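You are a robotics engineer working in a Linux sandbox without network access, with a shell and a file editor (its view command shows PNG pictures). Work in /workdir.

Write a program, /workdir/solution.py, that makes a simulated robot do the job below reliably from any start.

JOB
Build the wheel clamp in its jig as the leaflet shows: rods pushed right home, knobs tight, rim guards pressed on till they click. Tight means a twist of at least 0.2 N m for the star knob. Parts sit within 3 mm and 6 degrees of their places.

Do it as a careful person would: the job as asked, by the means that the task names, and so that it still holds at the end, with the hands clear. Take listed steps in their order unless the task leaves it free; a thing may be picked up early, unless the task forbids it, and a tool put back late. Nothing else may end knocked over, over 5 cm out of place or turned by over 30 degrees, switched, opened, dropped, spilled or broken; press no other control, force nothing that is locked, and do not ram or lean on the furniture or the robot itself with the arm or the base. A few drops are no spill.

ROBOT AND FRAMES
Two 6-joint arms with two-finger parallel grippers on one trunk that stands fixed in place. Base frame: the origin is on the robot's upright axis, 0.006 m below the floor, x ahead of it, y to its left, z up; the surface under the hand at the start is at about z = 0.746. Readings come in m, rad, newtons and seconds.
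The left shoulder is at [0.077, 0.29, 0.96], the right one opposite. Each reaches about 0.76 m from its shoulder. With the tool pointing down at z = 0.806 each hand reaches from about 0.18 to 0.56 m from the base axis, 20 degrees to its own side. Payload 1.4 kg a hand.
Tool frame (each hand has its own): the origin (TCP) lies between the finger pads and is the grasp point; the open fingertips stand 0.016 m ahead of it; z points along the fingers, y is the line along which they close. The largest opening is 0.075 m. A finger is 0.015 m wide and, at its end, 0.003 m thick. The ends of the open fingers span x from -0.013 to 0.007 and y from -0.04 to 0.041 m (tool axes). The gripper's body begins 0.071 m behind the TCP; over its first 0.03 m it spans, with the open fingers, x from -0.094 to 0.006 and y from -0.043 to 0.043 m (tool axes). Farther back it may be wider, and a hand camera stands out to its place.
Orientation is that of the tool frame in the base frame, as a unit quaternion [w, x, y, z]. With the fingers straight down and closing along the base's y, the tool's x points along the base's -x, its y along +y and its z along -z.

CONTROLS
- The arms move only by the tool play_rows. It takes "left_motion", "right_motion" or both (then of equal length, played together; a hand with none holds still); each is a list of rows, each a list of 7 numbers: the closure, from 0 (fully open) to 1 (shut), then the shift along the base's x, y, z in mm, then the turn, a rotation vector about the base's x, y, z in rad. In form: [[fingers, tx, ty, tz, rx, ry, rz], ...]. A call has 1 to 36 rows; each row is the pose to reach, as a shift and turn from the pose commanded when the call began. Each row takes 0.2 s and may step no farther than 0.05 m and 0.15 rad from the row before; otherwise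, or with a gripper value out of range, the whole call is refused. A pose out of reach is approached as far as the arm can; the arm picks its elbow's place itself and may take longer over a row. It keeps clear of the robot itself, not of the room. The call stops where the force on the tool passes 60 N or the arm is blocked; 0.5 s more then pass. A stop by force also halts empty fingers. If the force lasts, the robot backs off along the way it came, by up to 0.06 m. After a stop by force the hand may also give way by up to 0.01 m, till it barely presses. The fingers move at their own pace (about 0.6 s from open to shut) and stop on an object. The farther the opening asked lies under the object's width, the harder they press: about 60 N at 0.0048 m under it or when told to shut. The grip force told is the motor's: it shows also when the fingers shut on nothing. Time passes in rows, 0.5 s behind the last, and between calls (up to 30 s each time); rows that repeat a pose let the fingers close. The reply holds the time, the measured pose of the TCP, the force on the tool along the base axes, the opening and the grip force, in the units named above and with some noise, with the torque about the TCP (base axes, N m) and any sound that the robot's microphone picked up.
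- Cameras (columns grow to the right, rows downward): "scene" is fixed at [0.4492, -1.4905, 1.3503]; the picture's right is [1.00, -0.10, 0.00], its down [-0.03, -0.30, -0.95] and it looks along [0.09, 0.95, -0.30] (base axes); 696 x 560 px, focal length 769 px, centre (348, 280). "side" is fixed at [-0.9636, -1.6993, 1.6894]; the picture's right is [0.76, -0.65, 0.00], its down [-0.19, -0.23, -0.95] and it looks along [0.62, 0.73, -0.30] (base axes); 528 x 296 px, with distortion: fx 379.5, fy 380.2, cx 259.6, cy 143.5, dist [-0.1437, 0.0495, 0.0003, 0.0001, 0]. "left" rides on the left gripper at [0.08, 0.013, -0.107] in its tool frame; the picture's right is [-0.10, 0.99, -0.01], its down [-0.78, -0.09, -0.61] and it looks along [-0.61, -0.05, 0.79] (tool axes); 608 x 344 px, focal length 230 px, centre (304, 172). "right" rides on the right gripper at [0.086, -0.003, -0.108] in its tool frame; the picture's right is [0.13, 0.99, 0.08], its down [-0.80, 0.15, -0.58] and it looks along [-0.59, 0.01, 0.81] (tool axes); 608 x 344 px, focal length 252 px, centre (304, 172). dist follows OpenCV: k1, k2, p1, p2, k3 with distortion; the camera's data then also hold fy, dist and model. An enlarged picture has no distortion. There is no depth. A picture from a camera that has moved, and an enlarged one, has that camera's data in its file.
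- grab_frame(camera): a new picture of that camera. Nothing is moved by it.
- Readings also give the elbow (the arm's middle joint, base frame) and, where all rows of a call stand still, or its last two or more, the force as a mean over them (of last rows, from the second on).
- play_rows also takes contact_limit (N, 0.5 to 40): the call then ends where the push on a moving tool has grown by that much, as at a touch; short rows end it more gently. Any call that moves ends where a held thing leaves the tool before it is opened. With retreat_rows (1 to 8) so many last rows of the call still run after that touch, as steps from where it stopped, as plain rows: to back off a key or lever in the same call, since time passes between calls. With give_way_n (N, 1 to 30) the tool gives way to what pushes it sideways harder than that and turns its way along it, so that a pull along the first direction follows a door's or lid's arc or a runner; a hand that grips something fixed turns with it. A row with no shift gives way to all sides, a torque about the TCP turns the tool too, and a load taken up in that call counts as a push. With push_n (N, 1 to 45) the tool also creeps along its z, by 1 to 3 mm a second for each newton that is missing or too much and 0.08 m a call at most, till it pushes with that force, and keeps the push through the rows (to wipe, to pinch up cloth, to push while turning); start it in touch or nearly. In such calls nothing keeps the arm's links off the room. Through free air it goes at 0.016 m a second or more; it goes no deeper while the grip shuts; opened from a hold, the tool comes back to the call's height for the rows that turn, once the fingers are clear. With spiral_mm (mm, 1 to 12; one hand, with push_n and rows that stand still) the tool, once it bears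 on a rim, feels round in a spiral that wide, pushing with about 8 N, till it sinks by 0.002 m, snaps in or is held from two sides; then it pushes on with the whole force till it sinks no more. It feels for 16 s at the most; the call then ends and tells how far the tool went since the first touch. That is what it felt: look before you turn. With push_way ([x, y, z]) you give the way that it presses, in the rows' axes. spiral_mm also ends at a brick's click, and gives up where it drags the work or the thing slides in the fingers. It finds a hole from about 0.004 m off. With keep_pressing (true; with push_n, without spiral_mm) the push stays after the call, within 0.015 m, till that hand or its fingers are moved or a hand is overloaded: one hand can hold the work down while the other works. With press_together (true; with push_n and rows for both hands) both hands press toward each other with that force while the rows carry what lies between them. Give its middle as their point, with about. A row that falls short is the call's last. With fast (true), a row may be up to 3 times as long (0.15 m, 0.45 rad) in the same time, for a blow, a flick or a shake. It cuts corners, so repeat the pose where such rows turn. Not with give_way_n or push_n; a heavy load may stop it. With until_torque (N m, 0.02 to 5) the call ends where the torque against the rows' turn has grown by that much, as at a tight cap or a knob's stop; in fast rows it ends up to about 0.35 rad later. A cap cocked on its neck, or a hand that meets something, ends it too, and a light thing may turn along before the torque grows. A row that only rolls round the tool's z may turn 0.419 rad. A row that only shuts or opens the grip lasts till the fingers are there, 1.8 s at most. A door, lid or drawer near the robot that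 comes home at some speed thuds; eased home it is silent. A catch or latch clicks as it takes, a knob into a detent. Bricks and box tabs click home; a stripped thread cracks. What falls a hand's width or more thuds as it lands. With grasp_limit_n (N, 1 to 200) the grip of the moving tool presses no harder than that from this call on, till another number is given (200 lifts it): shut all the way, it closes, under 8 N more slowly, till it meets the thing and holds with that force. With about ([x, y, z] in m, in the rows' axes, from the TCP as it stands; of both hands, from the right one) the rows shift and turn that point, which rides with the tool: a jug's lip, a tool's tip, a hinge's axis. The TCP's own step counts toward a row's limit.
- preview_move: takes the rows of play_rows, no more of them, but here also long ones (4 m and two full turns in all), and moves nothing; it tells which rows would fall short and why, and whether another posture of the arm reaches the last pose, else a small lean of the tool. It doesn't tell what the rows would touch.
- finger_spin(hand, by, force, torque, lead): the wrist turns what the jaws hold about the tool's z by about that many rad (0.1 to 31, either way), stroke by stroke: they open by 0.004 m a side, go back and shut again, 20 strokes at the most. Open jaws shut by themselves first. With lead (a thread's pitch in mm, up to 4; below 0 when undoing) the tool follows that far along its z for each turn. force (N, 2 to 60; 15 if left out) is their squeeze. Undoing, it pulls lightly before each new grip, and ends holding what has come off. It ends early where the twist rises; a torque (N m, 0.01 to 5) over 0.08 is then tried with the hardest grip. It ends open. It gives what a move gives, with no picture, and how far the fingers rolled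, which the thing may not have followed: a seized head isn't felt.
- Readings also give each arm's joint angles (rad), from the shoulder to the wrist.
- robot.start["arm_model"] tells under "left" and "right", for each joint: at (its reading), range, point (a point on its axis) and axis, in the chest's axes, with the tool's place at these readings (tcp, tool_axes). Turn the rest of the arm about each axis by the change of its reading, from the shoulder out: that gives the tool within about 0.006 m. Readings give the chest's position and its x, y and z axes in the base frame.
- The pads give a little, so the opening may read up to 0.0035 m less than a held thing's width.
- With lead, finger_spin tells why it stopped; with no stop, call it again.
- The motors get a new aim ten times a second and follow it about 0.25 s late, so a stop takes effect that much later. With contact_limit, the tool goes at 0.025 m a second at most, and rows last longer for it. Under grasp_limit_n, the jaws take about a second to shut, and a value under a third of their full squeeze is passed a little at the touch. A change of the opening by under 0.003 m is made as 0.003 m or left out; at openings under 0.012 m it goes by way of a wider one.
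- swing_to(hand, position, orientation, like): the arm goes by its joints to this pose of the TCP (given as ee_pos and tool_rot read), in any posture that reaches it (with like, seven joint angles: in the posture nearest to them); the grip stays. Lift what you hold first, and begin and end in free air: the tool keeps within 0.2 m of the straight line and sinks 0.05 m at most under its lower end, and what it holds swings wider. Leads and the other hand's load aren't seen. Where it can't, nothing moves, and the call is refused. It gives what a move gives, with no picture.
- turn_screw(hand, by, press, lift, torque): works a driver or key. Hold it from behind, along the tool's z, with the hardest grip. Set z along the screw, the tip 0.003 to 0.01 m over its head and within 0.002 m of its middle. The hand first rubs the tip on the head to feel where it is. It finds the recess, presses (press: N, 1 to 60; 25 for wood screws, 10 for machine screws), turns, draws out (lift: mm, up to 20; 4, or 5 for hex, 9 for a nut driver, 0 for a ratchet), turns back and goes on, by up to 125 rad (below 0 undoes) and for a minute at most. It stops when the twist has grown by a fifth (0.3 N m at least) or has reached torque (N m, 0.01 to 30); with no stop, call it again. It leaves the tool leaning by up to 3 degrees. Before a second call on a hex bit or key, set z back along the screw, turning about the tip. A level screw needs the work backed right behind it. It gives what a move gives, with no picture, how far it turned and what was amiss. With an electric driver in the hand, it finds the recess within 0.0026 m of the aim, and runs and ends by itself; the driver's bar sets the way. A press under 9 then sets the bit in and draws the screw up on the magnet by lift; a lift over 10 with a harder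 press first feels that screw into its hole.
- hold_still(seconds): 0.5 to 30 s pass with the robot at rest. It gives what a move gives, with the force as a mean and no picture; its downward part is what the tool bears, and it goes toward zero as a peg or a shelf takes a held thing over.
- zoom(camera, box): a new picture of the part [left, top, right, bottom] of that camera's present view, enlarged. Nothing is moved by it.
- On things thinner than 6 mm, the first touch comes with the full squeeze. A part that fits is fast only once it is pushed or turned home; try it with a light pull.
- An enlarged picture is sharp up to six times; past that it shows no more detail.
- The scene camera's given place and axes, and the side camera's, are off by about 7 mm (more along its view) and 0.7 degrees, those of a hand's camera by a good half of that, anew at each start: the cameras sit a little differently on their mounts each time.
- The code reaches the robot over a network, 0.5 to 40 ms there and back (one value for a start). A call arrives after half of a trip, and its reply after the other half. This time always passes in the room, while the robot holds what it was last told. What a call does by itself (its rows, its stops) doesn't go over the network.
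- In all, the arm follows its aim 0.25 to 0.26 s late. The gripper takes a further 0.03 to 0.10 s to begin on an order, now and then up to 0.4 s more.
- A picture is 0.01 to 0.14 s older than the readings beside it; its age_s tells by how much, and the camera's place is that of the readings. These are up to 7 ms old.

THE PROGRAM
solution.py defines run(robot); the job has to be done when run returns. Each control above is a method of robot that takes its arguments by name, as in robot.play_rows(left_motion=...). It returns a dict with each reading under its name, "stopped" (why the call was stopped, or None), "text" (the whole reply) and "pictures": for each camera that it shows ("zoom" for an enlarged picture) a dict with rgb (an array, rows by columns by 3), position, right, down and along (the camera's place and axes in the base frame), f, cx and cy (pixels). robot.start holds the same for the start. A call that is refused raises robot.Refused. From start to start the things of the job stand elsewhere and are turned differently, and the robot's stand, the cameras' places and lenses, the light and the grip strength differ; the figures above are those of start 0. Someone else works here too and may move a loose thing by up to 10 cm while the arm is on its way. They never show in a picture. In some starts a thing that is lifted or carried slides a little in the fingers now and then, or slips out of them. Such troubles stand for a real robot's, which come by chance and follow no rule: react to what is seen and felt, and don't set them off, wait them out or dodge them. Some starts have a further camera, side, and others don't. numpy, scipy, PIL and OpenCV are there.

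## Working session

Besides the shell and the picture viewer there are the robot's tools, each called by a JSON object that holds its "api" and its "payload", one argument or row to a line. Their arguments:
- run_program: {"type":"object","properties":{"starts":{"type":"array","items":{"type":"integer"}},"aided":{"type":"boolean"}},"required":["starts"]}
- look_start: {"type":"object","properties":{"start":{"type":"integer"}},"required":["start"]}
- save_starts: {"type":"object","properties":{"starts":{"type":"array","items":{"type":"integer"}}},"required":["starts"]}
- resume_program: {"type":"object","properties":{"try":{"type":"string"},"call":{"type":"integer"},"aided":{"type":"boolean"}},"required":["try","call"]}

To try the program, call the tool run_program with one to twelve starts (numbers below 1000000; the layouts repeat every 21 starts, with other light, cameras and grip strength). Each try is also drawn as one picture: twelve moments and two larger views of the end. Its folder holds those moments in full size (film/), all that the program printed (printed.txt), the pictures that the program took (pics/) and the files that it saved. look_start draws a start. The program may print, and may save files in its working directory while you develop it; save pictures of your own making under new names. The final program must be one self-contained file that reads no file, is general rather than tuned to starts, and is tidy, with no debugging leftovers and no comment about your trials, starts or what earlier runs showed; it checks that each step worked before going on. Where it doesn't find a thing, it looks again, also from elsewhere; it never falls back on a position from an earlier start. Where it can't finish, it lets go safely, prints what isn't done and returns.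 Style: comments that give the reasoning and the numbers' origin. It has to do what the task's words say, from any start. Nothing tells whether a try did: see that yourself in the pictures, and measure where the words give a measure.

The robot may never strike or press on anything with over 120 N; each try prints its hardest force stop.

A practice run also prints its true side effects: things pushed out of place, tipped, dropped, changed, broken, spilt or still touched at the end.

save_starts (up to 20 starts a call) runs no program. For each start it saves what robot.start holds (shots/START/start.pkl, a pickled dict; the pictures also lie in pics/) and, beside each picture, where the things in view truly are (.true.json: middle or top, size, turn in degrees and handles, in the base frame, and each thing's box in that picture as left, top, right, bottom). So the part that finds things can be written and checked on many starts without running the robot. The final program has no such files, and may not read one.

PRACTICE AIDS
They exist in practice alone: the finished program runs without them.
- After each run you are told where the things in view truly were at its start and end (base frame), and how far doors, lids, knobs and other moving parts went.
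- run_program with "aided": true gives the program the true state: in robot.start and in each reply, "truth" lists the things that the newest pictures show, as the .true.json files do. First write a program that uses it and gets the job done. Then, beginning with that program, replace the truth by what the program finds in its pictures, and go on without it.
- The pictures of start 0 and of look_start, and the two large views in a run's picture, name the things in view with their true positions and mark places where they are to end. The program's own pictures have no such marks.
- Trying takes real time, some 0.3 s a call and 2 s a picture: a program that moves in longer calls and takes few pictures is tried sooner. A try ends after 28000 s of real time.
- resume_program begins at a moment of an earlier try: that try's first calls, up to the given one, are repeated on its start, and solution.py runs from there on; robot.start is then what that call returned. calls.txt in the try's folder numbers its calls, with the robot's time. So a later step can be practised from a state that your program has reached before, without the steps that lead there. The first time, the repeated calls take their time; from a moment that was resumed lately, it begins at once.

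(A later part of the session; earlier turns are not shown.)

```bash
cd /workdir && cat src/40_*.py
```

```text
# ---------------------------------------------------------------------------------------------
# The arms. Link lengths and joint ranges are those of robot.start["arm_model"], put into a
# closed form: a turn about the upright, three pitch joints, a sideways joint and a roll.
# ---------------------------------------------------------------------------------------------

ARM_BASE = {'left': (60, 300, 960), 'right': (60, -300, 960)}
SHOULDER, UPPER_ARM, FOREARM, WRIST_LINK, ELBOW_BEND = 20, 264, 252.2, 73.8, 0.2398
TOOL = at(44, 0, 166.6)  # the tool frame, seen from the middle of the wrist
# The elbow is kept a little short of straight, where it could flip over.
JOINT_LOW = np.array([-1.9, -1.536, ELBOW_BEND + 0.15, -1.536, -1.536, -2.059])
JOINT_HIGH = np.array([1.9, 2.059, 3.054, 1.536, 1.536, 2.059])
WIDEST_GAP = 75
BLOCKED = 25  # N: more than friction alone ever shows
MOST_LAG = 0.31  # rad: a joint that stays 0.37 behind its aim counts as blocked
STIFFNESS = np.array([335, 335, 335, 12, 12, 12])  # N m per rad of lag, by the force readings

# How an arm differs from its readings: joint offsets, sag of each joint per N m of its load, a
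# twist of its whole working space and a twist of the camera on its bracket. These are the usual
# values and their spreads; the actual ones are measured at each start.
OFFSETS, SAG, SPACE_TWIST, CAMERA_TWIST = (slice(6 * k, 6 * k + 6) for k in range(4))
USUAL_ERRORS = np.r_[np.zeros(6), np.array([0, 0.03, 0.025, 0.35, 0.4, 0]) * DEG, np.zeros(12)]
ERROR_SPREAD = np.r_[np.array([0.7, 0.7, 0.7, 4, 4, 4, 0.01, 0.02, 0.02, 0.2, 0.4, 0.01]) * DEG,
                     15, 15, 15, np.full(3, 0.6 * DEG), 5, 5, 5, np.full(3, 0.4 * DEG)]
SPACE_MIDDLE = np.array([400, 0, -100])
# The twist of the space moves no joint by more than this, so it fades as the elbow straightens.
MOST_TWIST = 0.14


class Trouble(Exception):
    """A step did not work out."""


class Lost(Trouble):
    """A part has to be looked for anew."""

    def __init__(self, thing, why):
        super().__init__(f'the {thing.name} {why}')
        thing.lost = True


def links(q):
    """The frames of the six joints and of the tool, seen from the arm's base."""
    q = np.moveaxis(np.asarray(q, float), -1, 0)
    steps = (spin(2, q[0]), at(x=SHOULDER) @ spin(1, q[1]),
             at(z=UPPER_ARM) @ spin(1, q[2] - ELBOW_BEND), at(z=FOREARM) @ spin(1, q[3] + ELBOW_BEND),
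             at(z=WRIST_LINK) @ spin(0, q[4]), spin(2, q[5]), TOOL)
    return list(itertools.accumulate(steps, np.matmul))


def joints_for(T):
    """Joint angles for tool poses seen from the arm's base; too far gives a straight elbow."""
    wrist = T @ inv(TOOL)
    turn = np.arctan2(wrist[..., 1, 3], wrist[..., 0, 3])
    M = spin(2, -turn) @ wrist
    pitch = np.arctan2(M[..., 0, 2], M[..., 2, 2]) % (2 * math.pi)
    out = M[..., 0, 3] - SHOULDER - WRIST_LINK * np.sin(pitch)
    up = M[..., 2, 3] - WRIST_LINK * np.cos(pitch)
    bend = np.arccos(np.clip((out ** 2 + up ** 2 - UPPER_ARM ** 2 - FOREARM ** 2)
                             / (2 * UPPER_ARM * FOREARM), -1, 1))
    lift = np.arctan2(out, up) - np.arctan2(FOREARM * np.sin(bend), UPPER_ARM + FOREARM * np.cos(bend))
    return np.stack([turn, lift, bend + ELBOW_BEND, pitch - lift - bend - ELBOW_BEND,
                     -np.arcsin(np.clip(M[..., 1, 2], -1, 1)),
                     np.arctan2(M[..., 1, 0], M[..., 1, 1])], -1)


def in_range(q, margin):
    """Joint angles, brought `margin` inside their limits. An elbow that has to bend for this does
    so in place, so that the hand comes back a little and does not sink."""
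    q = q + np.maximum(JOINT_LOW[2] + margin - q[..., 2:3], 0) * [0, -0.5, 1, -0.5, 0, 0]
    return np.clip(q, JOINT_LOW + margin, JOINT_HIGH - margin)


def joint_twists(frames):
    """The tool's twist for a unit turn of each joint, one joint to a row."""
    points = np.stack([frame[..., :3, 3] for frame in frames], -2)
    axes = np.stack([frame[..., :3, k] for frame, k in zip(frames, (2, 1, 1, 1, 0, 2))], -2)
    return np.concatenate([np.cross(axes, points[..., 6:, :] - points[..., :6, :]), axes], -1)


def joint_errors(q, errors, most_twist=MOST_TWIST):
    """By how much the joints truly stand off their readings q."""
    frames = links(q)
    points, jacobian = np.stack([frame[..., :3, 3] for frame in frames], -2), joint_twists(frames)
    # Rough weights (kN) of the links behind each joint, taken at their middles.
    weights = 9.8e-3 * np.array([[0], [1.4], [1.0], [0.5], [0.4], [0.7]])
    middles = (points[..., :6, :] + points[..., 1:, :]) / 2
    middles[..., 4:, :] = points[..., 4:6, :] + frames[6][..., None, :3, 2] * [[20], [80]]
    behind = np.triu(np.ones((6, 6)))
    moments = behind @ (weights * middles) - behind @ weights * points[..., :6, :]
    loads = (np.cross(moments, -EZ) * jacobian[..., 3:]).sum(-1)
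    twist = errors[SPACE_TWIST] + np.zeros_like(loads)
    twist[..., :3] += np.cross(twist[..., 3:], points[..., 6, :] - SPACE_MIDDLE)
    twisted = np.linalg.solve(jacobian.swapaxes(-1, -2) + 1e-6 * np.eye(6), twist[..., None])[..., 0]
    twisted /= np.maximum(np.abs(twisted).max(-1, keepdims=True) / most_twist, 1)
    return errors[OFFSETS] + errors[SAG] * loads + twisted


def camera_pose(picture):
    axes = np.array([picture['right'], picture['down'], picture['along']]).T
    return pose(nearest_rotation(axes), 1000 * np.array(picture['position']))


def eased(count):
    """Fractions of a way for about `count` rows at full pace, with a soft start and end."""
    if count <= 1:
        return np.ones(1)
    paces = np.r_[0.35, 0.7, np.ones(math.ceil(max(count - 2, 0))), 0.65, 0.3]
    return np.cumsum(paces) / paces.sum()


class Arm:
    """One arm with its gripper and camera. `reading` and `aim` (the commanded pose) are in the
    robot's own terms; all other poses are true ones, with the arm's errors taken out."""

    def __init__(self, robot, side):
        self.robot, self.side = robot, side
        self.base = at(*ARM_BASE[side])
        self.errors = USUAL_ERRORS.copy()
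        self.clicked = False
        self.palette = None  # how its camera shows the mat
        self.load, self.hold = None, None  # the thing in the fingers, and its pose in the tool frame
        self.take(robot.start)
        self.aim, self.opening = self.reading, self.gap
        self.wide = robot.start['pictures'][side]
        self.told_mount = inv(self.reading) @ camera_pose(self.wide)

    def take(self, reply):
        w, x, y, z = reply[self.side + '_tool_rot']
        self.reading = pose(Rotation.from_quat([x, y, z, w]).as_matrix(),
                            1000 * np.array(reply[self.side + '_ee_pos']))
        self.gap = 1000 * reply[self.side + '_finger_gap']
        self.force = np.array(reply[self.side + '_force'], float)
        self.torque = np.array(reply[self.side + '_ft_torque'], float)
        self.stopped = reply.get('stopped')
        self.short_rows = re.findall(r'\d+', ''.join(re.findall(r'out of reach[^:]*: row ([\d, ]+)', reply.get('text', ''))))
        self.clicked |= any(word in reply.get('text', '') for word in ('click', 'snap'))
        if self.load:
            self.load.T = self.tool @ self.hold

    @property
    def mount(self):
        return inv(nudged(np.eye(4), self.errors[CAMERA_TWIST])) @ self.told_mount

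    def posture(self, reading):
        return joints_for(inv(self.base) @ reading)

    @property
    def q(self):
        return self.posture(self.reading)

    @property
    def lag(self):
        return norm((self.aim - self.reading)[:3, 3])

    @property
    def tool(self):
        return self.true_pose(self.reading)

    def true_pose(self, reading, most_twist=MOST_TWIST):
        q = joints_for(inv(self.base) @ reading)
        return self.base @ links(q + joint_errors(q, self.errors, most_twist))[6]

    def joints(self, T, rounds=3):
        """The joint readings at which the tool truly stands at T, and how far (rad) the nearest
        joint then is from its limit: below zero, T is out of reach."""
        true = joints_for(inv(self.base) @ T)
        q = true - self.errors[OFFSETS]
        for _ in range(rounds):
            q = true - joint_errors(q, self.errors)
        slack = np.minimum(q - JOINT_LOW, JOINT_HIGH - q).min(-1)
        return q, np.min([slack, 3 * (true[..., 2] - ELBOW_BEND - 0.05), self.own_room(q) / 100], 0)

    def own_room(self, q):
        """How much nearer the robot would let the hand come to its own stand and upper arm. It goes
        by the readings and by rough shapes; these match what preview_move tells to some 8 mm."""
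        def from_link(points, a, b):
            along = np.clip(((points - a) * (b - a)).sum(-1) / ((b - a) ** 2).sum(-1), 0, 1)
            return np.linalg.norm(points - a - along[..., None] * (b - a), axis=-1)

        balls = np.array([(*self.told_mount[:3, 3] - 17 * EZ, 17), (-46, 0, -181, 33)]
                         + [(x, side * y, z, radius) for side in (-1, 1)
                            for x, y, z, radius in ((0, 38, 4, 12), (-10, 43, -57, 27), (-67, 15, -65, 51))])
        _, shoulder, elbow, *_, tool = (frame[..., None, :3, :] for frame in links(q))
        points = (tool[..., :3] @ balls[:, :3, None])[..., 0] + tool[..., 3]
        beyond = np.abs(points + self.base[:3, 3] - STAND_Z * EZ) - STAND_HALF - 10 * EZ
        gaps = np.min([np.linalg.norm(np.maximum(beyond, 0), axis=-1), from_link(points, -130 * EZ, shoulder[..., 3]) - 45,
                       from_link(points, shoulder[..., 3], elbow[..., 3]) - 40], 0)
        return (gaps - balls[:, 3]).min(-1) - 8

    def skeleton(self, q):
        """Points from the elbow to the fingers; no part of the arm is over 65 mm from them."""
        frames = [self.base @ frame for frame in links(q)]
        elbow, bend, wrist = (frame[..., :3, 3] for frame in frames[2:5])
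        hand = [frames[6][..., :3, :] @ (x, 0, z, 1) for x, z in ((-50, -90), (70, -115), (-20, -35))]
        return np.stack([*np.linspace(elbow, bend, 5), wrist, *hand], -2)

    def hulls(self):
        """Solids round the whole hand, which the other camera cannot see past."""
        wrist = Hull([circle(50, z, 8) - 44 * EX for z in (-220, -90)])
        camera = Hull(apply(self.mount, [rectangle(16, 16, z) for z in (-28, 2)]))
        return [hull.moved(self.tool, 2) for hull in finger_hulls(self.gap) + [wrist, camera]]

    def play(self, path, trail=math.inf, **options):
        """Play one row for each set of joint readings, in calls so short that no turn in them nears
        180 degrees. After a stop, or a last row that falls short, the robot counts from where it is."""
        closure = float(np.clip(1 - self.opening / WIDEST_GAP, 0, 1))
        aims = self.base @ links(in_range(path, -0.02))[6]
        for first in range(0, len(aims), 30):
            part = aims[first:first + 30]
            rows = [[closure, *twist_to(self.aim, aim).tolist()] for aim in part]
            self.take(self.robot.play_rows(**{self.side + '_motion': rows}, **options))
            self.aim = part[-1]
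            lag, short = self.lag, str(len(rows)) in self.short_rows
            if self.stopped or short or lag > trail:
                self.aim = self.reading
                if self.stopped or lag > 12:
                    raise Trouble(f'the {self.side} arm did not get there ({self.stopped or "it fell short"})')

    def follow(self, path, pace=1.0):
        """Move through closely spaced joint readings, at `pace` times 28 mm or 0.1 rad a row."""
        aims = self.base @ links(path)[6]
        steps = [twist_to(a, b) for a, b in zip(aims, aims[1:])]
        rows = np.cumsum([0] + [max(norm(s[:3]) / 28, norm(s[3:]) / 0.1, joint / 0.1, 1e-6) / pace
                                for s, joint in zip(steps, np.abs(np.diff(path, axis=0)).max(1))])
        path = np.column_stack([np.interp(eased(rows[-1]) * rows[-1], rows, q) for q in path.T])
        self.play(path, trail=25)

    def shift(self, twist, pace=12.0, about=None):
        """Move the aim by a shift (3 numbers) or a twist (6), at `pace` mm a row."""
        twist = np.r_[twist, np.zeros(6 - len(twist))]
        count = max(norm(twist[:3]), 150 * norm(twist[3:])) / pace
        pivot = self.aim[:3, 3] + (0 if about is None else about - self.tool[:3, 3])
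        self.play(self.posture([shifted(turned(self.aim, t * twist[3:], pivot), t * twist[:3]) for t in eased(count)]))

    def reading_for(self, T):
        """Only the joints' limits count here: how near it may come to itself is the robot's affair."""
        q, slack = self.joints(T)
        if slack < min(-0.04, self.own_room(q) / 100):
            raise Trouble(f"out of the {self.side} arm's reach")
        return self.base @ links(q)[6]

    def settle(self, T, within=1.0, rise=1.5, tries=3, point=(0, 0, 0), square=1.2 * DEG):
        """Correct the aim till the tool is at T, and with it a point that rides on it: `within` mm
        sideways and `rise` mm in height. Each move errs anew by some 0.5 mm, so later ones count less."""
        wanted = self.reading_for(T) @ at(*point)
        for attempt in range(tries):
            miss = twist_to(self.reading @ at(*point), wanted)
            if norm(miss[3:]) < square:
                if norm(miss[:2]) < within and abs(miss[2]) < rise:
                    return
                miss[3:] /= 3
            self.shift(miss * (0.95 if attempt == 0 or norm(miss[:3]) > 3 else 0.65), 6, apply(self.tool, point))
            if norm(self.force) > BLOCKED:
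                raise Trouble(f'the {self.side} hand has met something')

    def push(self, T, force, torque=(0, 0, 0), rows=4):
        """Aim so that the pads, if the tool is held at T, press with this force and torque. Just
        aiming deeper would not do: the wrist is so soft that it only pushes along the fingers.
        What goes beyond the lag that an arm may keep is added for a moment only."""
        q, force = self.joints(T)[0], np.divide(force, 1000)
        twists = joint_twists(links(q))
        lag = twists @ np.r_[force, torque + np.cross(T[:3, :3] @ PAD, force)] / STIFFNESS
        first, kept = self.posture(self.aim), lag / max(np.abs(lag).max() / MOST_LAG, 1)
        rows = max(rows, math.ceil(np.abs(q + kept - first).sum() / 0.1))
        self.play(np.linspace(first, q + kept, rows + 1)[1:])
        jab = (lag - kept) @ twists
        rows = math.ceil(max(norm(jab[:3]) / 135, norm(jab[3:]) / 0.4))
        try:
            if rows:
                self.play(q + lag + np.outer(np.abs(np.linspace(-1, 1, 2 * rows + 1))[1:], kept - lag), fast=True)
        except Trouble:
            if 'blocked' not in str(self.stopped):
                raise

    def set_gap(self, gap, squeeze=200):
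        """Open or shut the fingers; they press with at most `squeeze` N."""
        self.opening = min(gap, WIDEST_GAP)
        self.play(self.posture([self.aim]), grasp_limit_n=squeeze)

    def view(self, picture=None, tool=None):
        """The view that a picture gives, or without one the view to expect from a tool pose."""
        lens = picture or self.wide
        if picture:
            self.reading = camera_pose(picture) @ inv(self.told_mount)
        blockers = [hull.moved(inv(self.mount), 1.2) for hull in finger_hulls(self.gap)]
        view = View(np.asarray(lens['rgb']), lens['f'], lens['cx'], lens['cy'],
                    (self.tool if tool is None else tool) @ self.mount, blockers)
        view.arm, view.reading = self, self.reading
        return view

    def look(self, points=None, margin=8.0):
        """Take a picture, enlarged so that it just holds the points with `margin` mm round them."""
        if points is None:
            return self.view(self.robot.grab_frame(camera=self.side)['pictures'][self.side])
        wide = self.view()
        pixels = np.clip(wide.project(points) + 0.5, 0, wide.size)
        border = margin * wide.f / max(apply(inv(wide.T), points)[:, 2].mean(), 50)
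        low, high = pixels.min(0) - border, pixels.max(0) + border
        size = wide.size * np.clip(((high - low) / wide.size).max(), 1 / 6, 1)
        corner = np.clip((low + high - size) / 2, 0, wide.size - size)
        reply = self.robot.zoom(camera=self.side, box=[*corner.tolist(), *(corner + size).tolist()])
        return self.view(reply['pictures']['zoom'])
```

```bash
cd /workdir && ls; ls runs 2>/dev/null | tail -20; cat tools/ed.py; cat exp/hook.py exp/res.py exp/c3.py exp/full.py exp/stock.py; cat tools/lg
```

```text
exp
final_b.py
final_c.py
pics
runs
shots
solution.py
src
start0
tools
v
069_start76
069_start77
069_start78
069_start79
070_start80
070_start81
070_start82
070_start83
070_start84
070_start85
071_start85
072_start85
073_start85
074_start85
075_start106
075_start86
075_start87
075_start88
075_start89
075_start90
def sub(p,a,b,n=1):
    import glob
    p=glob.glob('/workdir/src/%s*'%p)[0] if '/' not in p else p
    s=open(p).read(); assert a in s,(p,a); open(p,'w').write(s.replace(a,b) if n==0 else s.replace(a,b,n))
def func(p,name,new):
    """replace top-level def/class or method `name`"""
    import glob,re
    p=glob.glob('/workdir/src/%s*'%p)[0] if '/' not in p else p
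    L=open(p).read().split('\n'); i=[k for k,l in enumerate(L) if re.match(r'\s*(def|class) %s\b'%name,l)]; assert len(i)==1,(p,name,i); i=i[0]
    ind=len(L[i])-len(L[i].lstrip()); j=i+1
    while j<len(L) and (not L[j].strip() or len(L[j])-len(L[j].lstrip())>ind): j+=1
    if new:
        while not L[j-1].strip(): j-=1
    open(p,'w').write('\n'.join(L[:i]+(new.strip('\n').split('\n') if new else [])+L[j:]))
# ---- dev hooks ----
import pickle, time, traceback, base64, zlib
np.set_printoptions(suppress=True,precision=2,linewidth=200)
LOG=[]; PLAY=[]; CKPT={}
class Rec:
    def __init__(s,robot): s.r=robot; s.start=robot.start; s.Refused=robot.Refused; s.n=0; s.clock=0; s.last=robot.start; s.truth=robot.start.get('truth')
    def __getattr__(s,k):
        def f(**kw):
            r=getattr(s.r,k)(**kw); s.n+=1; s.clock=r.get('clock',s.clock); s.last=r
            if r.get('truth') and r.get('pictures'): s.truth=r['truth']
            extra=[l for l in r['text'].split('\n') if l and not l.startswith(('left_','right_','left joints','right joints','clock','chest','stops so far','head pan'))]
            if extra and not r.get('pictures'): print('   #%d'%s.n,k,extra)
            return r
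        return f
def P(*a): print('[%d %.0fs]'%(ROBOT.n,ROBOT.clock),*a)
def tw(t): return np.r_[t[:3],t[3:]/DEG]
_look=Arm.look
def look(self,*a,**k):
    v=_look(self,*a,**k); v.n=ROBOT.n
    LOG.append(dict(n=v.n,side=self.side,f=v.f,c=v.centre+.5,T=v.T,reading=v.reading,gap=self.gap,mount=self.mount,truth=ROBOT.last.get('truth'),fits=[])); v.log=LOG[-1]
    return v
Arm.look=look
def dev_run(body):
    def run(robot):
        global ROBOT
        ROBOT=Rec(robot); t=time.process_time()
        try: body(ROBOT)
        except Exception: print(traceback.format_exc())
        P('end; cpu %.0f'%(time.process_time()-t))
        pickle.dump(LOG,open('log.pkl','wb')); pickle.dump(PLAY,open('play.pkl','wb')); pickle.dump(CKPT,open('ckpt.pkl','wb')); print('\n'*3000)
    return run
_play=Arm.play
def play(self,aims,**k):
    try: _play(self,aims,**k)
    finally: PLAY.append(dict(n=ROBOT.n,side=self.side,aim=self.aim,reading=self.reading,force=self.force,torque=self.torque,gap=self.gap))
Arm.play=play
def state_of(b):
    return dict(firm=[s.firm for s in b.seats],lost=[t.lost for t in b.things],done=[k for k,s in enumerate(b.seats) if s.done],table=b.table,scale=b.scale,border=b.border,unseen=b.unseen,things=[(t.name,t.T,t.seat and b.seats.index(t.seat)) for t in b.things],
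        arms=[dict(errors=a.errors,told_mount=a.told_mount,palette=a.palette,aim=a.aim,opening=a.opening,hold=a.hold,load=a.load and b.things.index(a.load)) for a in b.arms],
        wide=[dict(f=a.wide['f'],cx=a.wide['cx'],cy=a.wide['cy'],shape=np.shape(a.wide['rgb'])) for a in b.arms])
def ckpt(b,tag): CKPT[ROBOT.n]=pickle.loads(pickle.dumps(state_of(b))); P('CKPT',tag)
def restore(robot):
    states=pickle.loads(zlib.decompress(base64.b64decode(BLOB)))
    c=min(states,key=lambda c:norm(np.subtract(c.get('key',0),robot.start['left_ee_pos']+robot.start['right_ee_pos'])))
    robot.start['pictures']={s:dict(w,rgb=np.zeros(w['shape'],np.uint8),right=EX,down=EY,along=EZ,position=EX) for s,w in zip(('right','left'),c['wide'])}
    b=Bench(robot); b.table,b.scale,b.border,b.unseen=c['table'],c['scale'],c['border'],c['unseen']; b.kinds=make_kinds(b.scale)
    b.things=[Thing(b.kinds[n],T) for n,T,_ in c['things']]; b.jig=b.things[0]; b.seats=make_seats(b)
    for t,(_,_,k) in zip(b.things,c['things']):
        if k is not None: t.seat=b.seats[k]; t.seat.thing=t; t.seat.done=k in c.get('done',[k])
    for s,f in zip(b.seats,c.get('firm',[])): s.firm=f
    for t,f in zip(b.things,c.get('lost',[])): t.lost=f
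    for a,d in zip(b.arms,c['arms']):
        a.__dict__.update(d)
        if a.load is not None: a.load=b.things[a.load]
    return b
def true_of(th,truth=None):
    c=[t for t in truth or ROBOT.truth or [] if t['name']==th.name]
    return min(c,key=lambda t:norm(th.middle-1000*np.array(t['centre']))) if c else None
def terr(th):
    t=true_of(th); return (th.middle-1000*np.array(t['centre'])).round(1) if t else None
@dev_run
def run(robot):
    b=restore(robot); b.unseen=0
    try: free_hands(b)
    except Trouble as e: P('TROUBLE',e)
    if EARLY and not b.seats[0].done: return persist(10,fetch_early,b,[])
    for seat in [s for s in b.seats if not s.done][:COUNT]: persist(3,build_in,b,seat)
COUNT=1; EARLY=False
COUNT=15
run=dev_run(run)
@dev_run
def run(robot):
    bench = Bench(robot)
    persist(3, calibrate, bench); persist(3, take_stock, bench)
    bench.seats = make_seats(bench); ckpt(bench, 'stock')
#!/bin/bash
# lg RUN START a b [grep] [width]
awk -v a=$3 -v b=$4 'match($0,/^\[[0-9]+/){n=substr($0,2,RLENGTH-1)+0} n>=a&&n<=b&&length($0)' /workdir/runs/$1_start$2/printed.txt | grep -v "^Trying\|CKPT trouble" | grep -E "${5:-.}" | sed -E 's/ [0-9]+s\]/]/; s/  +/ /g; s/\[ /[/g' | cut -c1-${6:-130}
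```

```bash
cd /workdir && cat src/25_*.py; cat src/50_*.py
```

```text
PAD = np.array([1.0, 0, 10])  # where the fingers hold a part, in the tool frame


def facing(towards, tilt):
    """Tool poses whose fingers close level and lean by `tilt` from straight down to a heading."""
    return spin(2, towards) @ spin(1, math.pi - np.asarray(tilt))


def grips(frame, reach, tilts):
    """Tool poses that take a part from above at the origin of `frame`, closing along its y, with
    the lowest corner of the fingers `reach` mm below that point."""
    corners = np.array([[7, 0, 16], [-3.5, 0, 16]])
    poses = []
    for G in facing(0, np.array(tilts) * DEG):
        down = -G[2, :3]
        pad = PAD + down * (((corners - PAD) @ down).max() - reach)
        poses.append(frame @ G @ at(*-pad))
    return poses


class Grips:
    """Ways to hold a thing, from groups of (cost, width between the fingers, tool poses in its frame)."""

    def __init__(self, groups, scale=1.0):
        self.poses = np.array([G for _, _, poses in groups for G in poses]).reshape(-1, 4, 4)
        self.poses[:, :3, 3] *= scale
        self.costs = np.array([cost for cost, _, poses in groups for _ in poses])
        self.widths = np.array([width * scale for _, width, poses in groups for _ in poses])


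class Kind:
    """What all things of one name share.
    twins: the turns that leave such a thing looking the same.
    rests: the poses in which it can lie on the plane z = 0, first the one in which it is built in.
    grips: ways to hold it squarely. rough: makeshift ones, to fetch it from a far or tight spot.
    drags: holds that only serve to slide it along the table."""

    def __init__(self, name, shape, scale, twins=np.eye(4)[None], rests=(np.eye(4),), grips=(), rough=(), drags=()):
        self.name, self.shape, self.twins = name, shape.finish(scale), twins
        self.round = len(twins) >= 36
        self.middle = self.shape.bounds.mean(0)
        self.rests = np.array(rests)
        self.part = bool(grips)
        self.grips, self.rough, self.drags = (Grips(groups, scale) for groups in (grips, rough, drags))
        if self.part:
            self.rests[:, 2, 3] = -(self.rests[:, 2, :3] @ self.shape.corners.T).min(1)

    def balls(self, T=np.eye(4)):
        """Points all through the box round the thing, as balls without a radius."""
        grid = itertools.product(*(np.linspace(a, b, 2 + max(int((b - a) / 14), 1)) for a, b in self.shape.bounds.T))
        return np.pad(apply(T, list(grid)), ((0, 0), (0, 1)))

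    def period(self, rest):
        """Just short of the turn about the upright after which it looks the same, lying so."""
        return next(turn - 1e-6 for turn in np.array([10, 60, 180, 360]) * DEG
                    if np.abs(self.twins - inv(rest) @ spin(2, turn) @ rest).max((1, 2)).min() < 1e-6)


def turns(count):
    return spin(2, np.arange(count) * 2 * math.pi / count)


def round_grips(rest, z, reach, tilts, headings=(0, 180), back=0):
    """Grips on a round part that lies as `rest`, at z along its axis or `back` mm short of it."""
    return [G for turn in headings
            for G in grips(at(z=z) @ inv(rest) @ spin(2, turn * DEG) @ at(-back), reach, tilts)]


TILTS = range(-30, 56, 5)  # past -30 degrees the gripper's body would meet the table, past 55 the camera
UPRIGHT, LYING, UPSIDE_DOWN = spin(1, np.array([0, -90, 180]) * DEG)


def bracket_kind(name, scale):
    width, ways = 2 * HALF_WIDTH[name], turns(2 if name == 'end bracket' else 1)
    square = [(0, width, grips(way @ at(z=21), 11, TILTS[2:])) for way in ways]
    square += [(1, width, grips(way @ at(-20, 0, 23), 9, TILTS[-4:])) for way in ways]
    # Fingers that shut askew turn the bracket till it lies square between them.
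    rough = [(abs(skew) / 4 + abs(x) / 8, width + abs(skew) / 4,
              grips(way @ at(x, 0, 22) @ spin(2, skew * DEG), 10, (20, 40, 48, 55)))
             for way in ways for x in (20, 0, -20, -34) for skew in range(-30, 31, 10)]
    # Leaning across it, they hold it between its near side and its far upper edge.
    rough += [(abs(lean) / 3 + abs(x) / 8, width + 0.4 * abs(lean), grips(way @ at(x, 0, 22) @ spin(0, lean * DEG), 7, (0, 15, 30)))
              for way in ways for x in (20, 0, -20) for lean in (-26, -19, -12, 12, 19, 26)]
    # After a fall it may lie on a long side or on its top. It is then held by its upper two fifths
    # at most: that clears the stud, and it can be set down on a lower edge.
    fallen = spin(0, np.array([90, -90][:len(ways)] + [180]) * DEG) @ at(z=-BRACKET_TOP / 2)
    for rest, way in itertools.product(fallen, turns(2)):
        thick, tall = np.round(np.abs(rest[1:3, 1:3]) @ [width, BRACKET_TOP], 1)
        frame = inv(rest) @ way @ at(z=0.3 * tall)
        square.append((2, thick, grips(frame @ at(12), 0.2 * tall, TILTS[2::2])))
        rough += [(abs(skew) / 4 + abs(x) / 8, thick + abs(skew) / 4,
                   grips(frame @ at(x) @ spin(2, skew * DEG), 0.15 * tall, (20, 40, 48, 55)))
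                  for x in (12, -20, -34) for skew in range(-30, 31, 10)]
    by_stud = []
    if name != 'end bracket':
        by_stud = [(0, 6.2, round_grips(UPRIGHT, 38, 6, (40, 50, 58), range(0, 360, 20)))]
        fallen[-1] = spin(0, -math.atan2(STUD_TOP - BRACKET_TOP, width / 2 - 2.6)) @ fallen[-1]  # propped on its stud
    return Kind(name, bracket_shape(name), scale, turns(3 - len(ways)), [UPRIGHT, *fallen], square, rough, by_stud)


def rod_kind(scale):
    width, twins = 2 * ROD_RADIUS, np.vstack([turns(36), spin(0, math.pi) @ turns(36)])
    square = [(0, width, round_grips(LYING, 25, 4.6, TILTS[4:15:2]))]
    rough = [(z / 15 + 4.6 - reach, width, round_grips(LYING @ spin(2, lean * DEG), z, reach, TILTS[2::2]))
             for z in (0, 25, 50) for reach, lean in ((4.6, 0), (2.5, 0), (2.5, 5))]
    # Close to the stand the hand leans so far that one open finger is on the table early.
    rough += [(12 - 6 * reach, width, round_grips(LYING @ spin(2, lean * DEG), 0, reach, TILTS[2:12:2]))
              for reach in (1.2, 0) for lean in (0, 5)]
    # Beside a plate, only the rod's upper third stands free.
    drags = [(z / 100 + 5 - reach, width, round_grips(LYING, z, reach, TILTS[2::2]))
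             for z in range(0, 151, 15) for reach in (4.6, 1, -2)]
    return Kind('guide rod', rod_shape(), scale, twins, [LYING], square, rough, drags)


def knob_kind(scale):
    # Fallen over, it lies on two lobes and its hub, on two lobes alone, or on its head.
    fallen = spin(1, -np.array([63, 90, 180]) * DEG) @ spin(2, 30 * DEG)
    headings = (0, -15, 15, 30)
    square = [(abs(turn) / 60, 37, round_grips(UPRIGHT, 21, 7, TILTS[::2], [turn])
               + round_grips(UPRIGHT, 22, 5, (50, 53, 56), [turn], 4)) for turn in headings]
    # On its side it may roll off the two lobes that are gripped, so the fingers reach past the lower ones.
    square += [(4, 37, round_grips(rest, 20.5, reach, TILTS[1::2])) for rest, reach in zip(fallen[1:], (13, 7))]
    # With the hand on its side the camera is off the table, so it can lean and reach 50 mm farther,
    # and take the nearest lobe from above and below.
    drags = [(abs(turn) / 30 + (66 - tilt) / 2, 19, [spin(2, turn * DEG) @ at(-14, 0, 23) @ facing(0, tilt * DEG)
                                                    @ spin(2, roll * DEG) @ at(-1, 0, -8) for roll in (-90, 90)])
             for turn in headings for tilt in (58, 60, 62, 64)]
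    # Far off, a fallen one is slid however it is turned: by its head's faces near the rim, across
    # its head, or by the hub if that is on top. These holds are less sure, so they cost more.
    far = (40, 48, 53, 56)
    for rest, skew in itertools.product(fallen[:2], range(-45, 46, 15)):
        drags += [(8 + abs(skew) / 8, 13 + abs(skew) / 2, round_grips(rest, 21, 2, far, (skew - 90, skew + 90), 9)),
                  (8 + abs(skew) / 5, 37, round_grips(rest, 21, 4, far, (skew, skew + 180), -abs(skew) / 6))]
    drags.append((8, 16.5, round_grips(fallen[2], 5, 5, far, headings)))
    return Kind('star knob', knob_shape(), scale, turns(6), [UPRIGHT, *fallen], square, drags=drags)


def claw_kind(scale):
    fallen = spin(1, -94.5 * DEG)  # on its collar and its shoulder
    square = [(0, 15.6, round_grips(UPRIGHT, 36, 10, TILTS, [0]) + round_grips(UPRIGHT, 45, 7, (55, 58, 61, 64), [0])),
              (4, 15.6, round_grips(fallen, 36, 6.5, TILTS[1::2]))]
    rough = [(abs(skew) / 8, 15.6 + abs(skew) / 4, round_grips(fallen, 36, 5, TILTS[2::4], (skew, skew + 180)))
             for skew in range(-30, 31, 15)]
    return Kind('clamp claw', claw_shape(), scale, turns(36), [UPRIGHT, fallen], square, rough)


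def guard_kind(scale):
    width, middle = 2 * GUARD_RADIUS, GUARD_LENGTH / 2
    square = [(0, width, round_grips(UPRIGHT, 9, 7, TILTS, [0])), (0, width, round_grips(LYING, 8, 6, TILTS)),
              (1, width, round_grips(UPSIDE_DOWN, 7, 7, TILTS, [0])),
              (1, GUARD_LENGTH, round_grips(LYING, middle, 6.5, TILTS, (-90, 90)))]
    # Beside the holder's rib, which is as tall as a guard, only its top or its near side is free.
    rough = [(back + cost, width, round_grips(rest, z, 4, TILTS[::2], [0], back)) for back in (0, 3)
             for rest, z, cost in ((UPRIGHT, 16, 0), (UPRIGHT, 20, 6), (UPSIDE_DOWN, 4, 0), (UPSIDE_DOWN, 1, 4))]
    rough += [(2 + back ** 2, width * abs(math.cos(skew * DEG)) + 18 * abs(math.sin(skew * DEG)),
               round_grips(LYING, middle, 4 - back // 3, TILTS[::2], (skew, skew + 180), back))
              for skew in range(0, 180, 15) for back in (0, 3, 6)]
    return Kind('rim guard', guard_shape(), scale, turns(36), [UPRIGHT, LYING, UPSIDE_DOWN], square, rough)


STAND_Z, STAND_HALF = 830, np.array([160, 430, 20])  # the slab that the arms stand on: its middle and half size


def make_kinds(scale):
    stand = Shape()
    stand.block(*STAND_HALF[:2], STAND_Z - STAND_HALF[2], STAND_Z + STAND_HALF[2])
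    kinds = [Kind('jig', jig_shape(), scale), Kind('holder', holder_shape(), scale),
             Kind('rack', rack_shape(), scale, turns(2)), Kind('stand', stand, 1.0),
             Kind('leaflet', leaflet_shape(), 1.0, rests=[spin(1, 29 * DEG)]),
             *(bracket_kind(name, scale) for name in POCKET_Y),
             rod_kind(scale), knob_kind(scale), claw_kind(scale), guard_kind(scale)]
    return {kind.name: kind for kind in kinds}


class Thing:
    def __init__(self, kind, T, seat=None):
        self.kind, self.T = kind, T
        self.name, self.shape = kind.name, kind.shape
        self.seat = seat  # where it belongs, once it has been built in
        self.origin = None  # where it was last taken from
        self.lost = False
        self.waiting = False  # for another part to be laid aside

    @property
    def loose(self):
        return self.kind.part and self.seat is None

    @property
    def movable(self):
        return self.loose and not self.waiting

    @property
    def middle(self):
        return apply(self.T, self.kind.middle)

    @property
    def corners(self):
        return apply(self.T, self.shape.corners)

    @property
    def box(self):
        half = np.abs(self.T[:3, :3]) @ np.ptp(self.shape.bounds, axis=0) / 2
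        return self.middle - half, self.middle + half

    @property
    def marks(self):
        """A few points spread over the thing."""
        return self.corners[np.linspace(0, len(self.shape.corners) - 1, 12).astype(int)]

    def distance(self, points, far):
        """How far points are from the thing, exact up to `far` mm."""
        def outside(p, boxes):
            low, high = boxes.transpose(1, 2, 0)[..., None]
            beyond = np.maximum(low - p[:, None], p[:, None] - high)
            return (np.sqrt((np.maximum(beyond, 0) ** 2).sum(0)) + np.minimum(beyond.max(0), 0)).min(0)

        local = self.T[:3, :3].T @ (points - self.T[:3, 3]).T
        out = outside(local, self.shape.bounds[None])
        near = np.flatnonzero(out < far)
        out[near] = outside(local[:, near].copy(), self.shape.boxes)
        return out


# ---------------------------------------------------------------------------------------------
# The bench: what stands where, and how a hand gets about without touching it.
# ---------------------------------------------------------------------------------------------

ROOMY = 21.0  # mm of clearance beyond which more is of no use
UNSEEN = 90.0  # the tallest loose part, a claw, stands under this height even on a plate
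SIGHT = 18 * DEG  # the middle of the camera's free sight, from the tool's z towards the fingers


class Bench:
    def __init__(self, robot):
        self.arms = [Arm(robot, 'right'), Arm(robot, 'left')]
        self.scale = 1.0
        self.kinds = make_kinds(self.scale)
        self.things, self.seats = [], []
        self.mishaps = []  # tool poses in which something went wrong, or that could not be got to
        self.jig = None
        self.table = 746.0  # as the task gives it, till it is measured
        self.border = None  # of the mat, as lines
        self.unseen = UNSEEN  # the height up to which unknown things may stand on the bench

    def on_mat(self, points):
        """How far points lie inside the mat's border."""
        return -(points[..., :2] @ self.border[:, :2].T + self.border[:, 2]).max(-1)

    def but(self, thing):
        return [other for other in self.things if other is not thing]

    def hulls(self, without=None, near=None):
        """The solids that may hide something; with `near`, only those within 200 mm of it."""
        return [hull.moved(thing.T) for thing in self.but(without)
                if near is None or thing.distance(near[None], 0)[0] < 200
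                for hull in thing.shape.hulls]

    def clearance(self, tools, balls, things, table=True):
        """For each tool pose, the least distance of the balls that ride on it from the things."""
        centres = (tools[:, :3].transpose(1, 0, 2).reshape(-1, 4)
                   @ np.vstack([balls[:, :3].T, np.ones(len(balls))])).reshape(3, -1)
        radii = np.tile(balls[:, 3], len(tools))
        lows, highs = centres - radii - ROOMY, centres + radii + ROOMY
        free = ROOMY + np.minimum(lows[2] - self.table - self.unseen, 0) * table
        least, most = lows.min(1, initial=np.inf), highs.max(1, initial=-np.inf)
        for thing in things:
            low, high = thing.box
            if (least < high).all() and (most > low).all():
                near = np.flatnonzero((lows[2] < high[2]) & (lows[1] < high[1]) & (highs[1] > low[1])
                                      & (lows[0] < high[0]) & (highs[0] > low[0]))
                gaps = thing.distance(centres[:, near].T, ROOMY + radii[near]) - radii[near]
                free[near] = np.minimum(free[near], gaps)
        return free.reshape(len(tools), len(balls)).min(1)

    def motor_clearance(self, arm, tools):
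        """The same for the wrist's motor, which stands out to one side and does not roll with the hand."""
        wrists = arm.base @ links(arm.posture(tools))[3]
        return self.clearance(wrists, np.array([[-56, 0, WRIST_LINK, 40]]), self.but(arm.load))

    def mishap_costs(self, tools):
        """A cost for poses that are like one in which a step went wrong, so that it is tried otherwise."""
        costs = np.zeros(tools.shape[:-2])
        for T in self.mishaps:
            near = np.linalg.norm((tools - T)[..., :3, 3] / (30, 30, 80), axis=-1) < 1
            costs += 3 * (near & (np.abs(tools - T)[..., :3, :3].max((-1, -2)) < 12 * DEG))
        return costs

    def other(self, arm):
        return self.arms[arm is self.arms[0]]

    def apart(self, arm, q):
        """For each posture, how far the arm stays from the other one."""
        other = self.other(arm).skeleton(self.other(arm).q)
        return np.linalg.norm(arm.skeleton(q)[:, :, None] - other, axis=3).min((1, 2)) - 2 * 65

    def leeway(self, arm, tools):
        """For each tool pose, how far the hand as it is now, and its load, stay from everything."""
        balls = hand_balls(max(arm.gap, arm.opening), arm.mount)
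        if arm.load:
            balls = np.vstack([balls, arm.load.kind.balls(arm.hold)])
        return np.minimum(self.clearance(tools, balls, self.but(arm.load)), self.motor_clearance(arm, tools))

    def route(self, arm, T):
        """Joint readings that take the tool to T, or as near as it gets: up, across and down, as
        low as is safe."""
        first, last = arm.posture(arm.aim), in_range(arm.joints(T)[0], 0)
        ends = arm.true_pose(arm.base @ links([first, last])[6])
        best = (-math.inf, None)
        for height in self.table + np.array([0, 60, 90, 120, 150, 180, 220, 270]):
            for drawn_in in (0, 0.15, 0.35):
                over = ends.copy()
                over[:, 2, 3] = np.maximum(over[:, 2, 3], height)
                over[:, :2, 3] += drawn_in * (arm.base[:2, 3] - over[:, :2, 3])
                stops = [first, *in_range(arm.joints(over)[0], 0.03), last]
                path = np.vstack([np.linspace(a, b, 2 + int(np.abs(b - a).max() / 0.025))
                                  for a, b in zip(stops, stops[1:])])
                tools = arm.true_pose(arm.base @ links(path)[6])
                free = np.min([self.leeway(arm, tools), self.apart(arm, path), arm.own_room(path) + 8], 0)
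                gone = np.cumsum(np.r_[0, np.linalg.norm(np.diff(tools[:, :3, 3], axis=0), axis=1)])
                # The ends may be tight; away from them the path has to gain room, up to 18 mm.
                needed = np.minimum(np.minimum(free[0] + gone / 5, free[-1] + (gone[-1] - gone) / 5) - 2, 18)
                spare = (free - needed).min()
                if spare >= 0:
                    return path
                if spare > best[0] and free.min() > min(free[0], free[-1], 6) - 3:
                    best = (spare, path)
        if best[1] is None:
            self.mishaps += [T, T]
            raise Trouble(f'no free way for the {arm.side} hand')
        return best[1]

    def travel(self, arm, T):
        arm.follow(self.route(arm, T))
        # The aim is only reckoned from the rows, so it drifts. In free air and without a load
        # the lag averages to nothing, so a part of it is put down to that drift each time.
        if not arm.load or arm.lag > 12:
            arm.aim = nudged(arm.aim, 0.4 * twist_to(arm.aim, arm.reading))

    def park(self, arm):
        """Hold a hand high over its own side of the bench, out of the other one's way."""
        outward = math.copysign(25 * DEG, arm.base[1, 3])
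        T = arm.base @ spin(2, outward) @ at(260, 0, 0) @ facing(0, 15 * DEG)
        if norm(twist_to(arm.tool, T)[:3]) > 30:
            self.travel(arm, T)

    def viewpoints(self, arm, point, distances, slopes, rolls=(0,)):
        """Reachable, free tool poses that show a point in the camera's free sight, along lines
        `slopes` degrees from the upright. Returns them with their joint readings."""
        grid = np.array(list(itertools.product(distances, slopes, range(-180, 180, 15), rolls)), float)
        slope, towards, roll = grid[:, 1:].T * DEG
        tools = facing(towards, slope) @ spin(2, roll)
        tools[:, :3, 3] = point - grid[:, :1] * tools[:, :3, 2]
        tools = tools @ spin(1, SIGHT) @ at(*-arm.mount[:3, 3])
        q, slack = arm.joints(tools)
        good = (slack > 0.1) & (tools[:, 0, 3] > 170) & (np.abs(q[:, 0]) < 1.3) & (self.apart(arm, q) > 30)
        good[good] = self.leeway(arm, tools[good]) > 20
        return tools[good], q[good]

    def vantage(self, arm, thing, marks, dislike):
        """The best tool pose from which the camera sees these points of a thing, and its cost."""
        middle = marks.mean(0)
        tools, q = self.viewpoints(arm, middle, (220, 280, 340, 400), (10, 25, 40, 55, 65), (-75, 0, 75))
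        eyes = (tools @ arm.mount)[:, :3, 3]
        costs = (np.linalg.norm(eyes - middle, axis=1) / 150 + np.abs(q[:, 4:]).sum(1) + dislike(unit(eyes - middle))
                 + np.linalg.norm(tools[:, :3, 3] - arm.tool[:3, 3], axis=1) / 500 + self.mishap_costs(tools))
        hulls = self.hulls(thing, middle) + self.other(arm).hulls()
        best = (math.inf, None)
        for k in np.argsort(costs):
            if costs[k] < best[0]:
                best = min(best, (costs[k] + 8 * hidden(eyes[k], marks, hulls).mean(), tools[k]), key=rating)
        return best

    def face(self, thing, marks, dislike, arms=None):
        """Bring whichever camera does it best into sight of these points, and return its arm.
        `dislike` gives a cost for each direction from the points to the camera."""
        cost, T, arm = min(((*self.vantage(arm, thing, marks, dislike), arm) for arm in arms or self.arms), key=rating)
        if T is None:
            raise Trouble('no camera can get near enough')
        if not arms:
            self.park(self.other(arm))
        self.travel(arm, T)
        return arm
```

```bash
cd /workdir && grep -n "FOUND =" src/*.py; ls -d runs/*/ | while read d; do [ -f $d/ckpt.pkl ] && grep -c "hold " $d/printed.txt | sed "s|^|$d |"; done | awk '$2>60' | tail -12; sed -n 1,140p src/80_*.py
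```

```text
src/30_fit.py:9:FOUND = 0.33  # a true fit of a part finds 0.45 to 0.75 of its edges
runs/051_start47/ 101
runs/051_start49/ 101
runs/051_start50/ 96
runs/051_start51/ 101
runs/051_start53/ 109
runs/052_start54/ 113
runs/052_start56/ 107
runs/052_start57/ 124
runs/052_start59/ 101
runs/052_start61/ 109
runs/052_start70/ 120
runs/074_start85/ 106


# ---------------------------------------------------------------------------------------------
# Planning. A part can go from one place to another if one arm can hold it in the same grip at
# both. Where no grip serves, it is set down on the way, to be taken anew or by the other hand.
# ---------------------------------------------------------------------------------------------

HOVER = 40.0  # mm over a grip, from where the hand goes straight down
SPARE = (14.0, 7.0)  # how much wider than a part the fingers open: as a rule, and in a tight spot
ROD_HELD = 135.0  # mm of a rod that are pushed in before it is let go: it then lies in two brackets
IN_THE_WAY = 12.0  # the cost of having to move another part first; one move costs about 3
TOO_TIGHT = 1000.0
ASLANT = math.sin(28 * DEG)  # from this lean to the side on, one finger lies under what is held
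SMALL_PARTS = ('star knob', 'clamp claw', 'rim guard')  # those that come after the rods
# How far a part may lean when it is let go and still fall onto the intended face: half to three
# quarters of the angle at which it would tip over.
LEANS = {'rim guard': (0, -10, 10, -20, 20), 'star knob': (0, -8, 8), **dict.fromkeys(POCKET_Y, (0, -30, 30))}


def upwards(T):
    """The way up from a spot; close to the robot's stand it leans away from that."""
    return EZ + np.clip((STAND_HALF[0] + 45 - T[0, 3]) / HOVER, 0, 0.6) * EX


def way_out(tool):
    """The way in which open fingers come off a part: up, unless one of them lies under it."""
    return -tool[:3, 2] if abs(tool[2, 1]) > ASLANT else upwards(tool)


class Place:
    """A pose for a part, with the shifts from it that the part passes on its way there."""
    fussy = 1  # how much an upright hand and an easy reach are worth
    twins = None  # the turns in which the part may lie there, if not just those that look alike
    awkward_arm = None  # one that should bring the part only if the other cannot

    def __init__(self, T, way=None, leans=(0,)):
        self.T, self.way, self.leans = T, way or (HOVER * upwards(T), 0 * EZ), leans


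class Seat(Place):
    """A part's place in the clamp. It goes `depth` mm into or onto the part in the seat `host`."""
    fussy = 3

    def __init__(self, label, name, T, host, depth, way=None):
        super().__init__(T, way or ((depth + 15) * EZ, 0 * EZ))
        self.label, self.name, self.host, self.depth = label, name, host, depth
        self.thing, self.firm, self.done = None, False, False  # firm: pushed or turned to its stop

    def take(self, thing):
        self.thing, thing.seat = thing, self


def make_seats(bench):
    """The leaflet's steps, in its order. Far holes come first: the hand leans over the near ones."""
    def on(host, x=0.0, y=0.0, z=0.0):
        return (host.T if host else bench.jig.T) @ at(*np.array([x, y, z]) * bench.scale)

    scale, along = bench.scale, bench.jig.T[:3, 1]
    end, carriage, slider = seats = [
        Seat(name, name, on(None, y=y, z=POCKET_FLOOR), None, (POCKET_TOP - POCKET_FLOOR) * scale)
        for name, y in POCKET_Y.items()]
    sides = (('far', 1), ('near', -1))
    depth = (POCKET_Y[end.name] - POCKET_Y[slider.name] + 2 * HALF_WIDTH[end.name]) * scale
    for word, side in sides:
        T = on(end, side * BORE_X, HALF_WIDTH[end.name] - ROD_HALF, BORE_Z) @ spin(0, 90 * DEG)
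        seats.append(Seat(f'{word} guide rod', 'guide rod', T, slider, depth,
                          (-(depth + 15) * along, (ROD_HELD - depth) * along)))
        # The arm at the jig's closed end would lie across the other hand's sight of the rod.
        seats[-1].awkward_arm = max(bench.arms, key=lambda arm: arm.base[:3, 3] @ along)
    for host in (carriage, slider):
        seats.append(Seat(f'star knob of the {host.name}', 'star knob', on(host, z=BRACKET_TOP), host,
                          (STUD_TOP - BRACKET_TOP) * scale))
        seats[-1].twins = turns(36)
    claws = [Seat(f'{word} claw of the {host.name}', 'clamp claw',
                  on(host, x=side * EAR_HOLE_X, z=BRACKET_TOP - CLAW_PIN), host, CLAW_PIN * scale)
             for word, side in sides for host in (end, slider)]
    return seats + claws + [Seat(f'rim guard on the {claw.label}', 'rim guard', on(claw, z=CLAW_SHOULDER),
                                 claw, (CLAW_LENGTH - CLAW_SHOULDER) * scale) for claw in claws]


def short_of(values, wanted, least):
    """A cost that rises from 0 at `wanted` to 1 at `least`. A little below that will do for a
    part that is in the hand already, but not for a plan."""
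    share = np.maximum((wanted - values) / (wanted - least), 0)
    return share * np.select([share > 1.3, share > 1], [np.inf, TOO_TIGHT], 1)


def reach_costs(arm, tools, place):
    """How awkward these tool poses are for an arm, all along its way to a place."""
    tilt = np.arccos(np.clip(-tools[..., 2, 2], -1, 1))
    costs = np.where(tilt < 72 * DEG, 0, np.inf)
    for shift in place.way:
        k = costs < np.inf
        costs[k] = np.maximum(costs[k], short_of(arm.joints(shifted(tools[k], shift), 1)[1], 0.3, 0.04))
    leaning = (tilt / (50 * DEG)) ** 2 + (tilt / (56 * DEG)) ** 6
    return (2 + place.fussy) * costs + place.fussy * leaning + 40 * (arm is place.awkward_arm)


def room_costs(bench, arm, thing, tools, gap):
    """How tight it is for the hand at these poses round a thing. Fingertips may come right down
    on what is fixed, and within 2.5 mm of its sides. The rest of the hand should keep well clear
    of it, and nothing may touch a loose part."""
    balls, others = hand_balls(gap, arm.mount), bench.but(thing)
    fingers = balls[:, 2] > -55
    fixed, loose = ([other for other in others if other.movable == flag] for flag in (False, True))
    body = np.minimum(bench.clearance(tools, balls[~fingers], fixed), bench.motor_clearance(arm, tools))
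    aslant = np.abs(tools[:, 2, 1]) > ASLANT  # such a hand also needs the room behind it
    body[aslant] = np.minimum(body[aslant], bench.clearance(tools[aslant] @ at(z=-HOVER), balls[~fingers], fixed))
    return (short_of(bench.clearance(shifted(tools, 2.5 * EZ), balls[fingers], fixed), 6, 2.5) + 2 * short_of(body, 14, 1)
            + np.minimum(2 * short_of(bench.clearance(tools, balls, loose, False), 15, 4), IN_THE_WAY))


def sight_costs(bench, arm, thing, tools):
    """A cost for those poses in which something stands between the camera and the fingertips."""
    line = np.pad(np.linspace(arm.mount[:3, 3], PAD, 16)[2:-2], ((0, 0), (0, 1)))
    return 8 * (bench.clearance(tools, line, [other for other in bench.but(thing) if not other.loose], False) < 2)


def best_tools(bench, arm, thing, place, grips):
    """For each grip, the best tool pose at a place, its cost, and how wide to open there."""
    tools, leaning = poses_at(thing.kind, place, grips.poses)
    bound = reach_costs(arm, tools, place) + bench.mishap_costs(tools) + leaning[:, None] + grips.costs / 2
    costs, gaps = np.full(bound.shape, np.inf), np.zeros(bound.shape)
    rank = bound.argsort(0).argsort(0)
    # Room is slow to work out, so poses are tried in order of promise till none can do better.
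    for first, last in ((0, 1), (1, 4), (4, 12), (12, 40)):
        for (extra, spare), width in itertools.product(enumerate(SPARE), set(grips.widths)):
            k = (rank >= first) & (rank < last) & (bound + extra + 0.7 < costs.min(0)) & (grips.widths == width)
            if k.any():
                there = shifted(tools[k], place.way[-1])
                new = bound[k] + extra + room_costs(bench, arm, thing, there, width + spare)
                new += sight_costs(bench, arm, thing, there)
                gaps[k] = np.where(new < costs[k], width + spare, gaps[k])
                costs[k] = np.minimum(new, costs[k])
    best = costs.argmin(0), np.arange(len(grips.poses))
    return tools[best], costs[best], gaps[best]


def poses_at(kind, place, grips):
    """Tool poses for each grip (second axis) and each way that a part may lie or lean at a place."""
```

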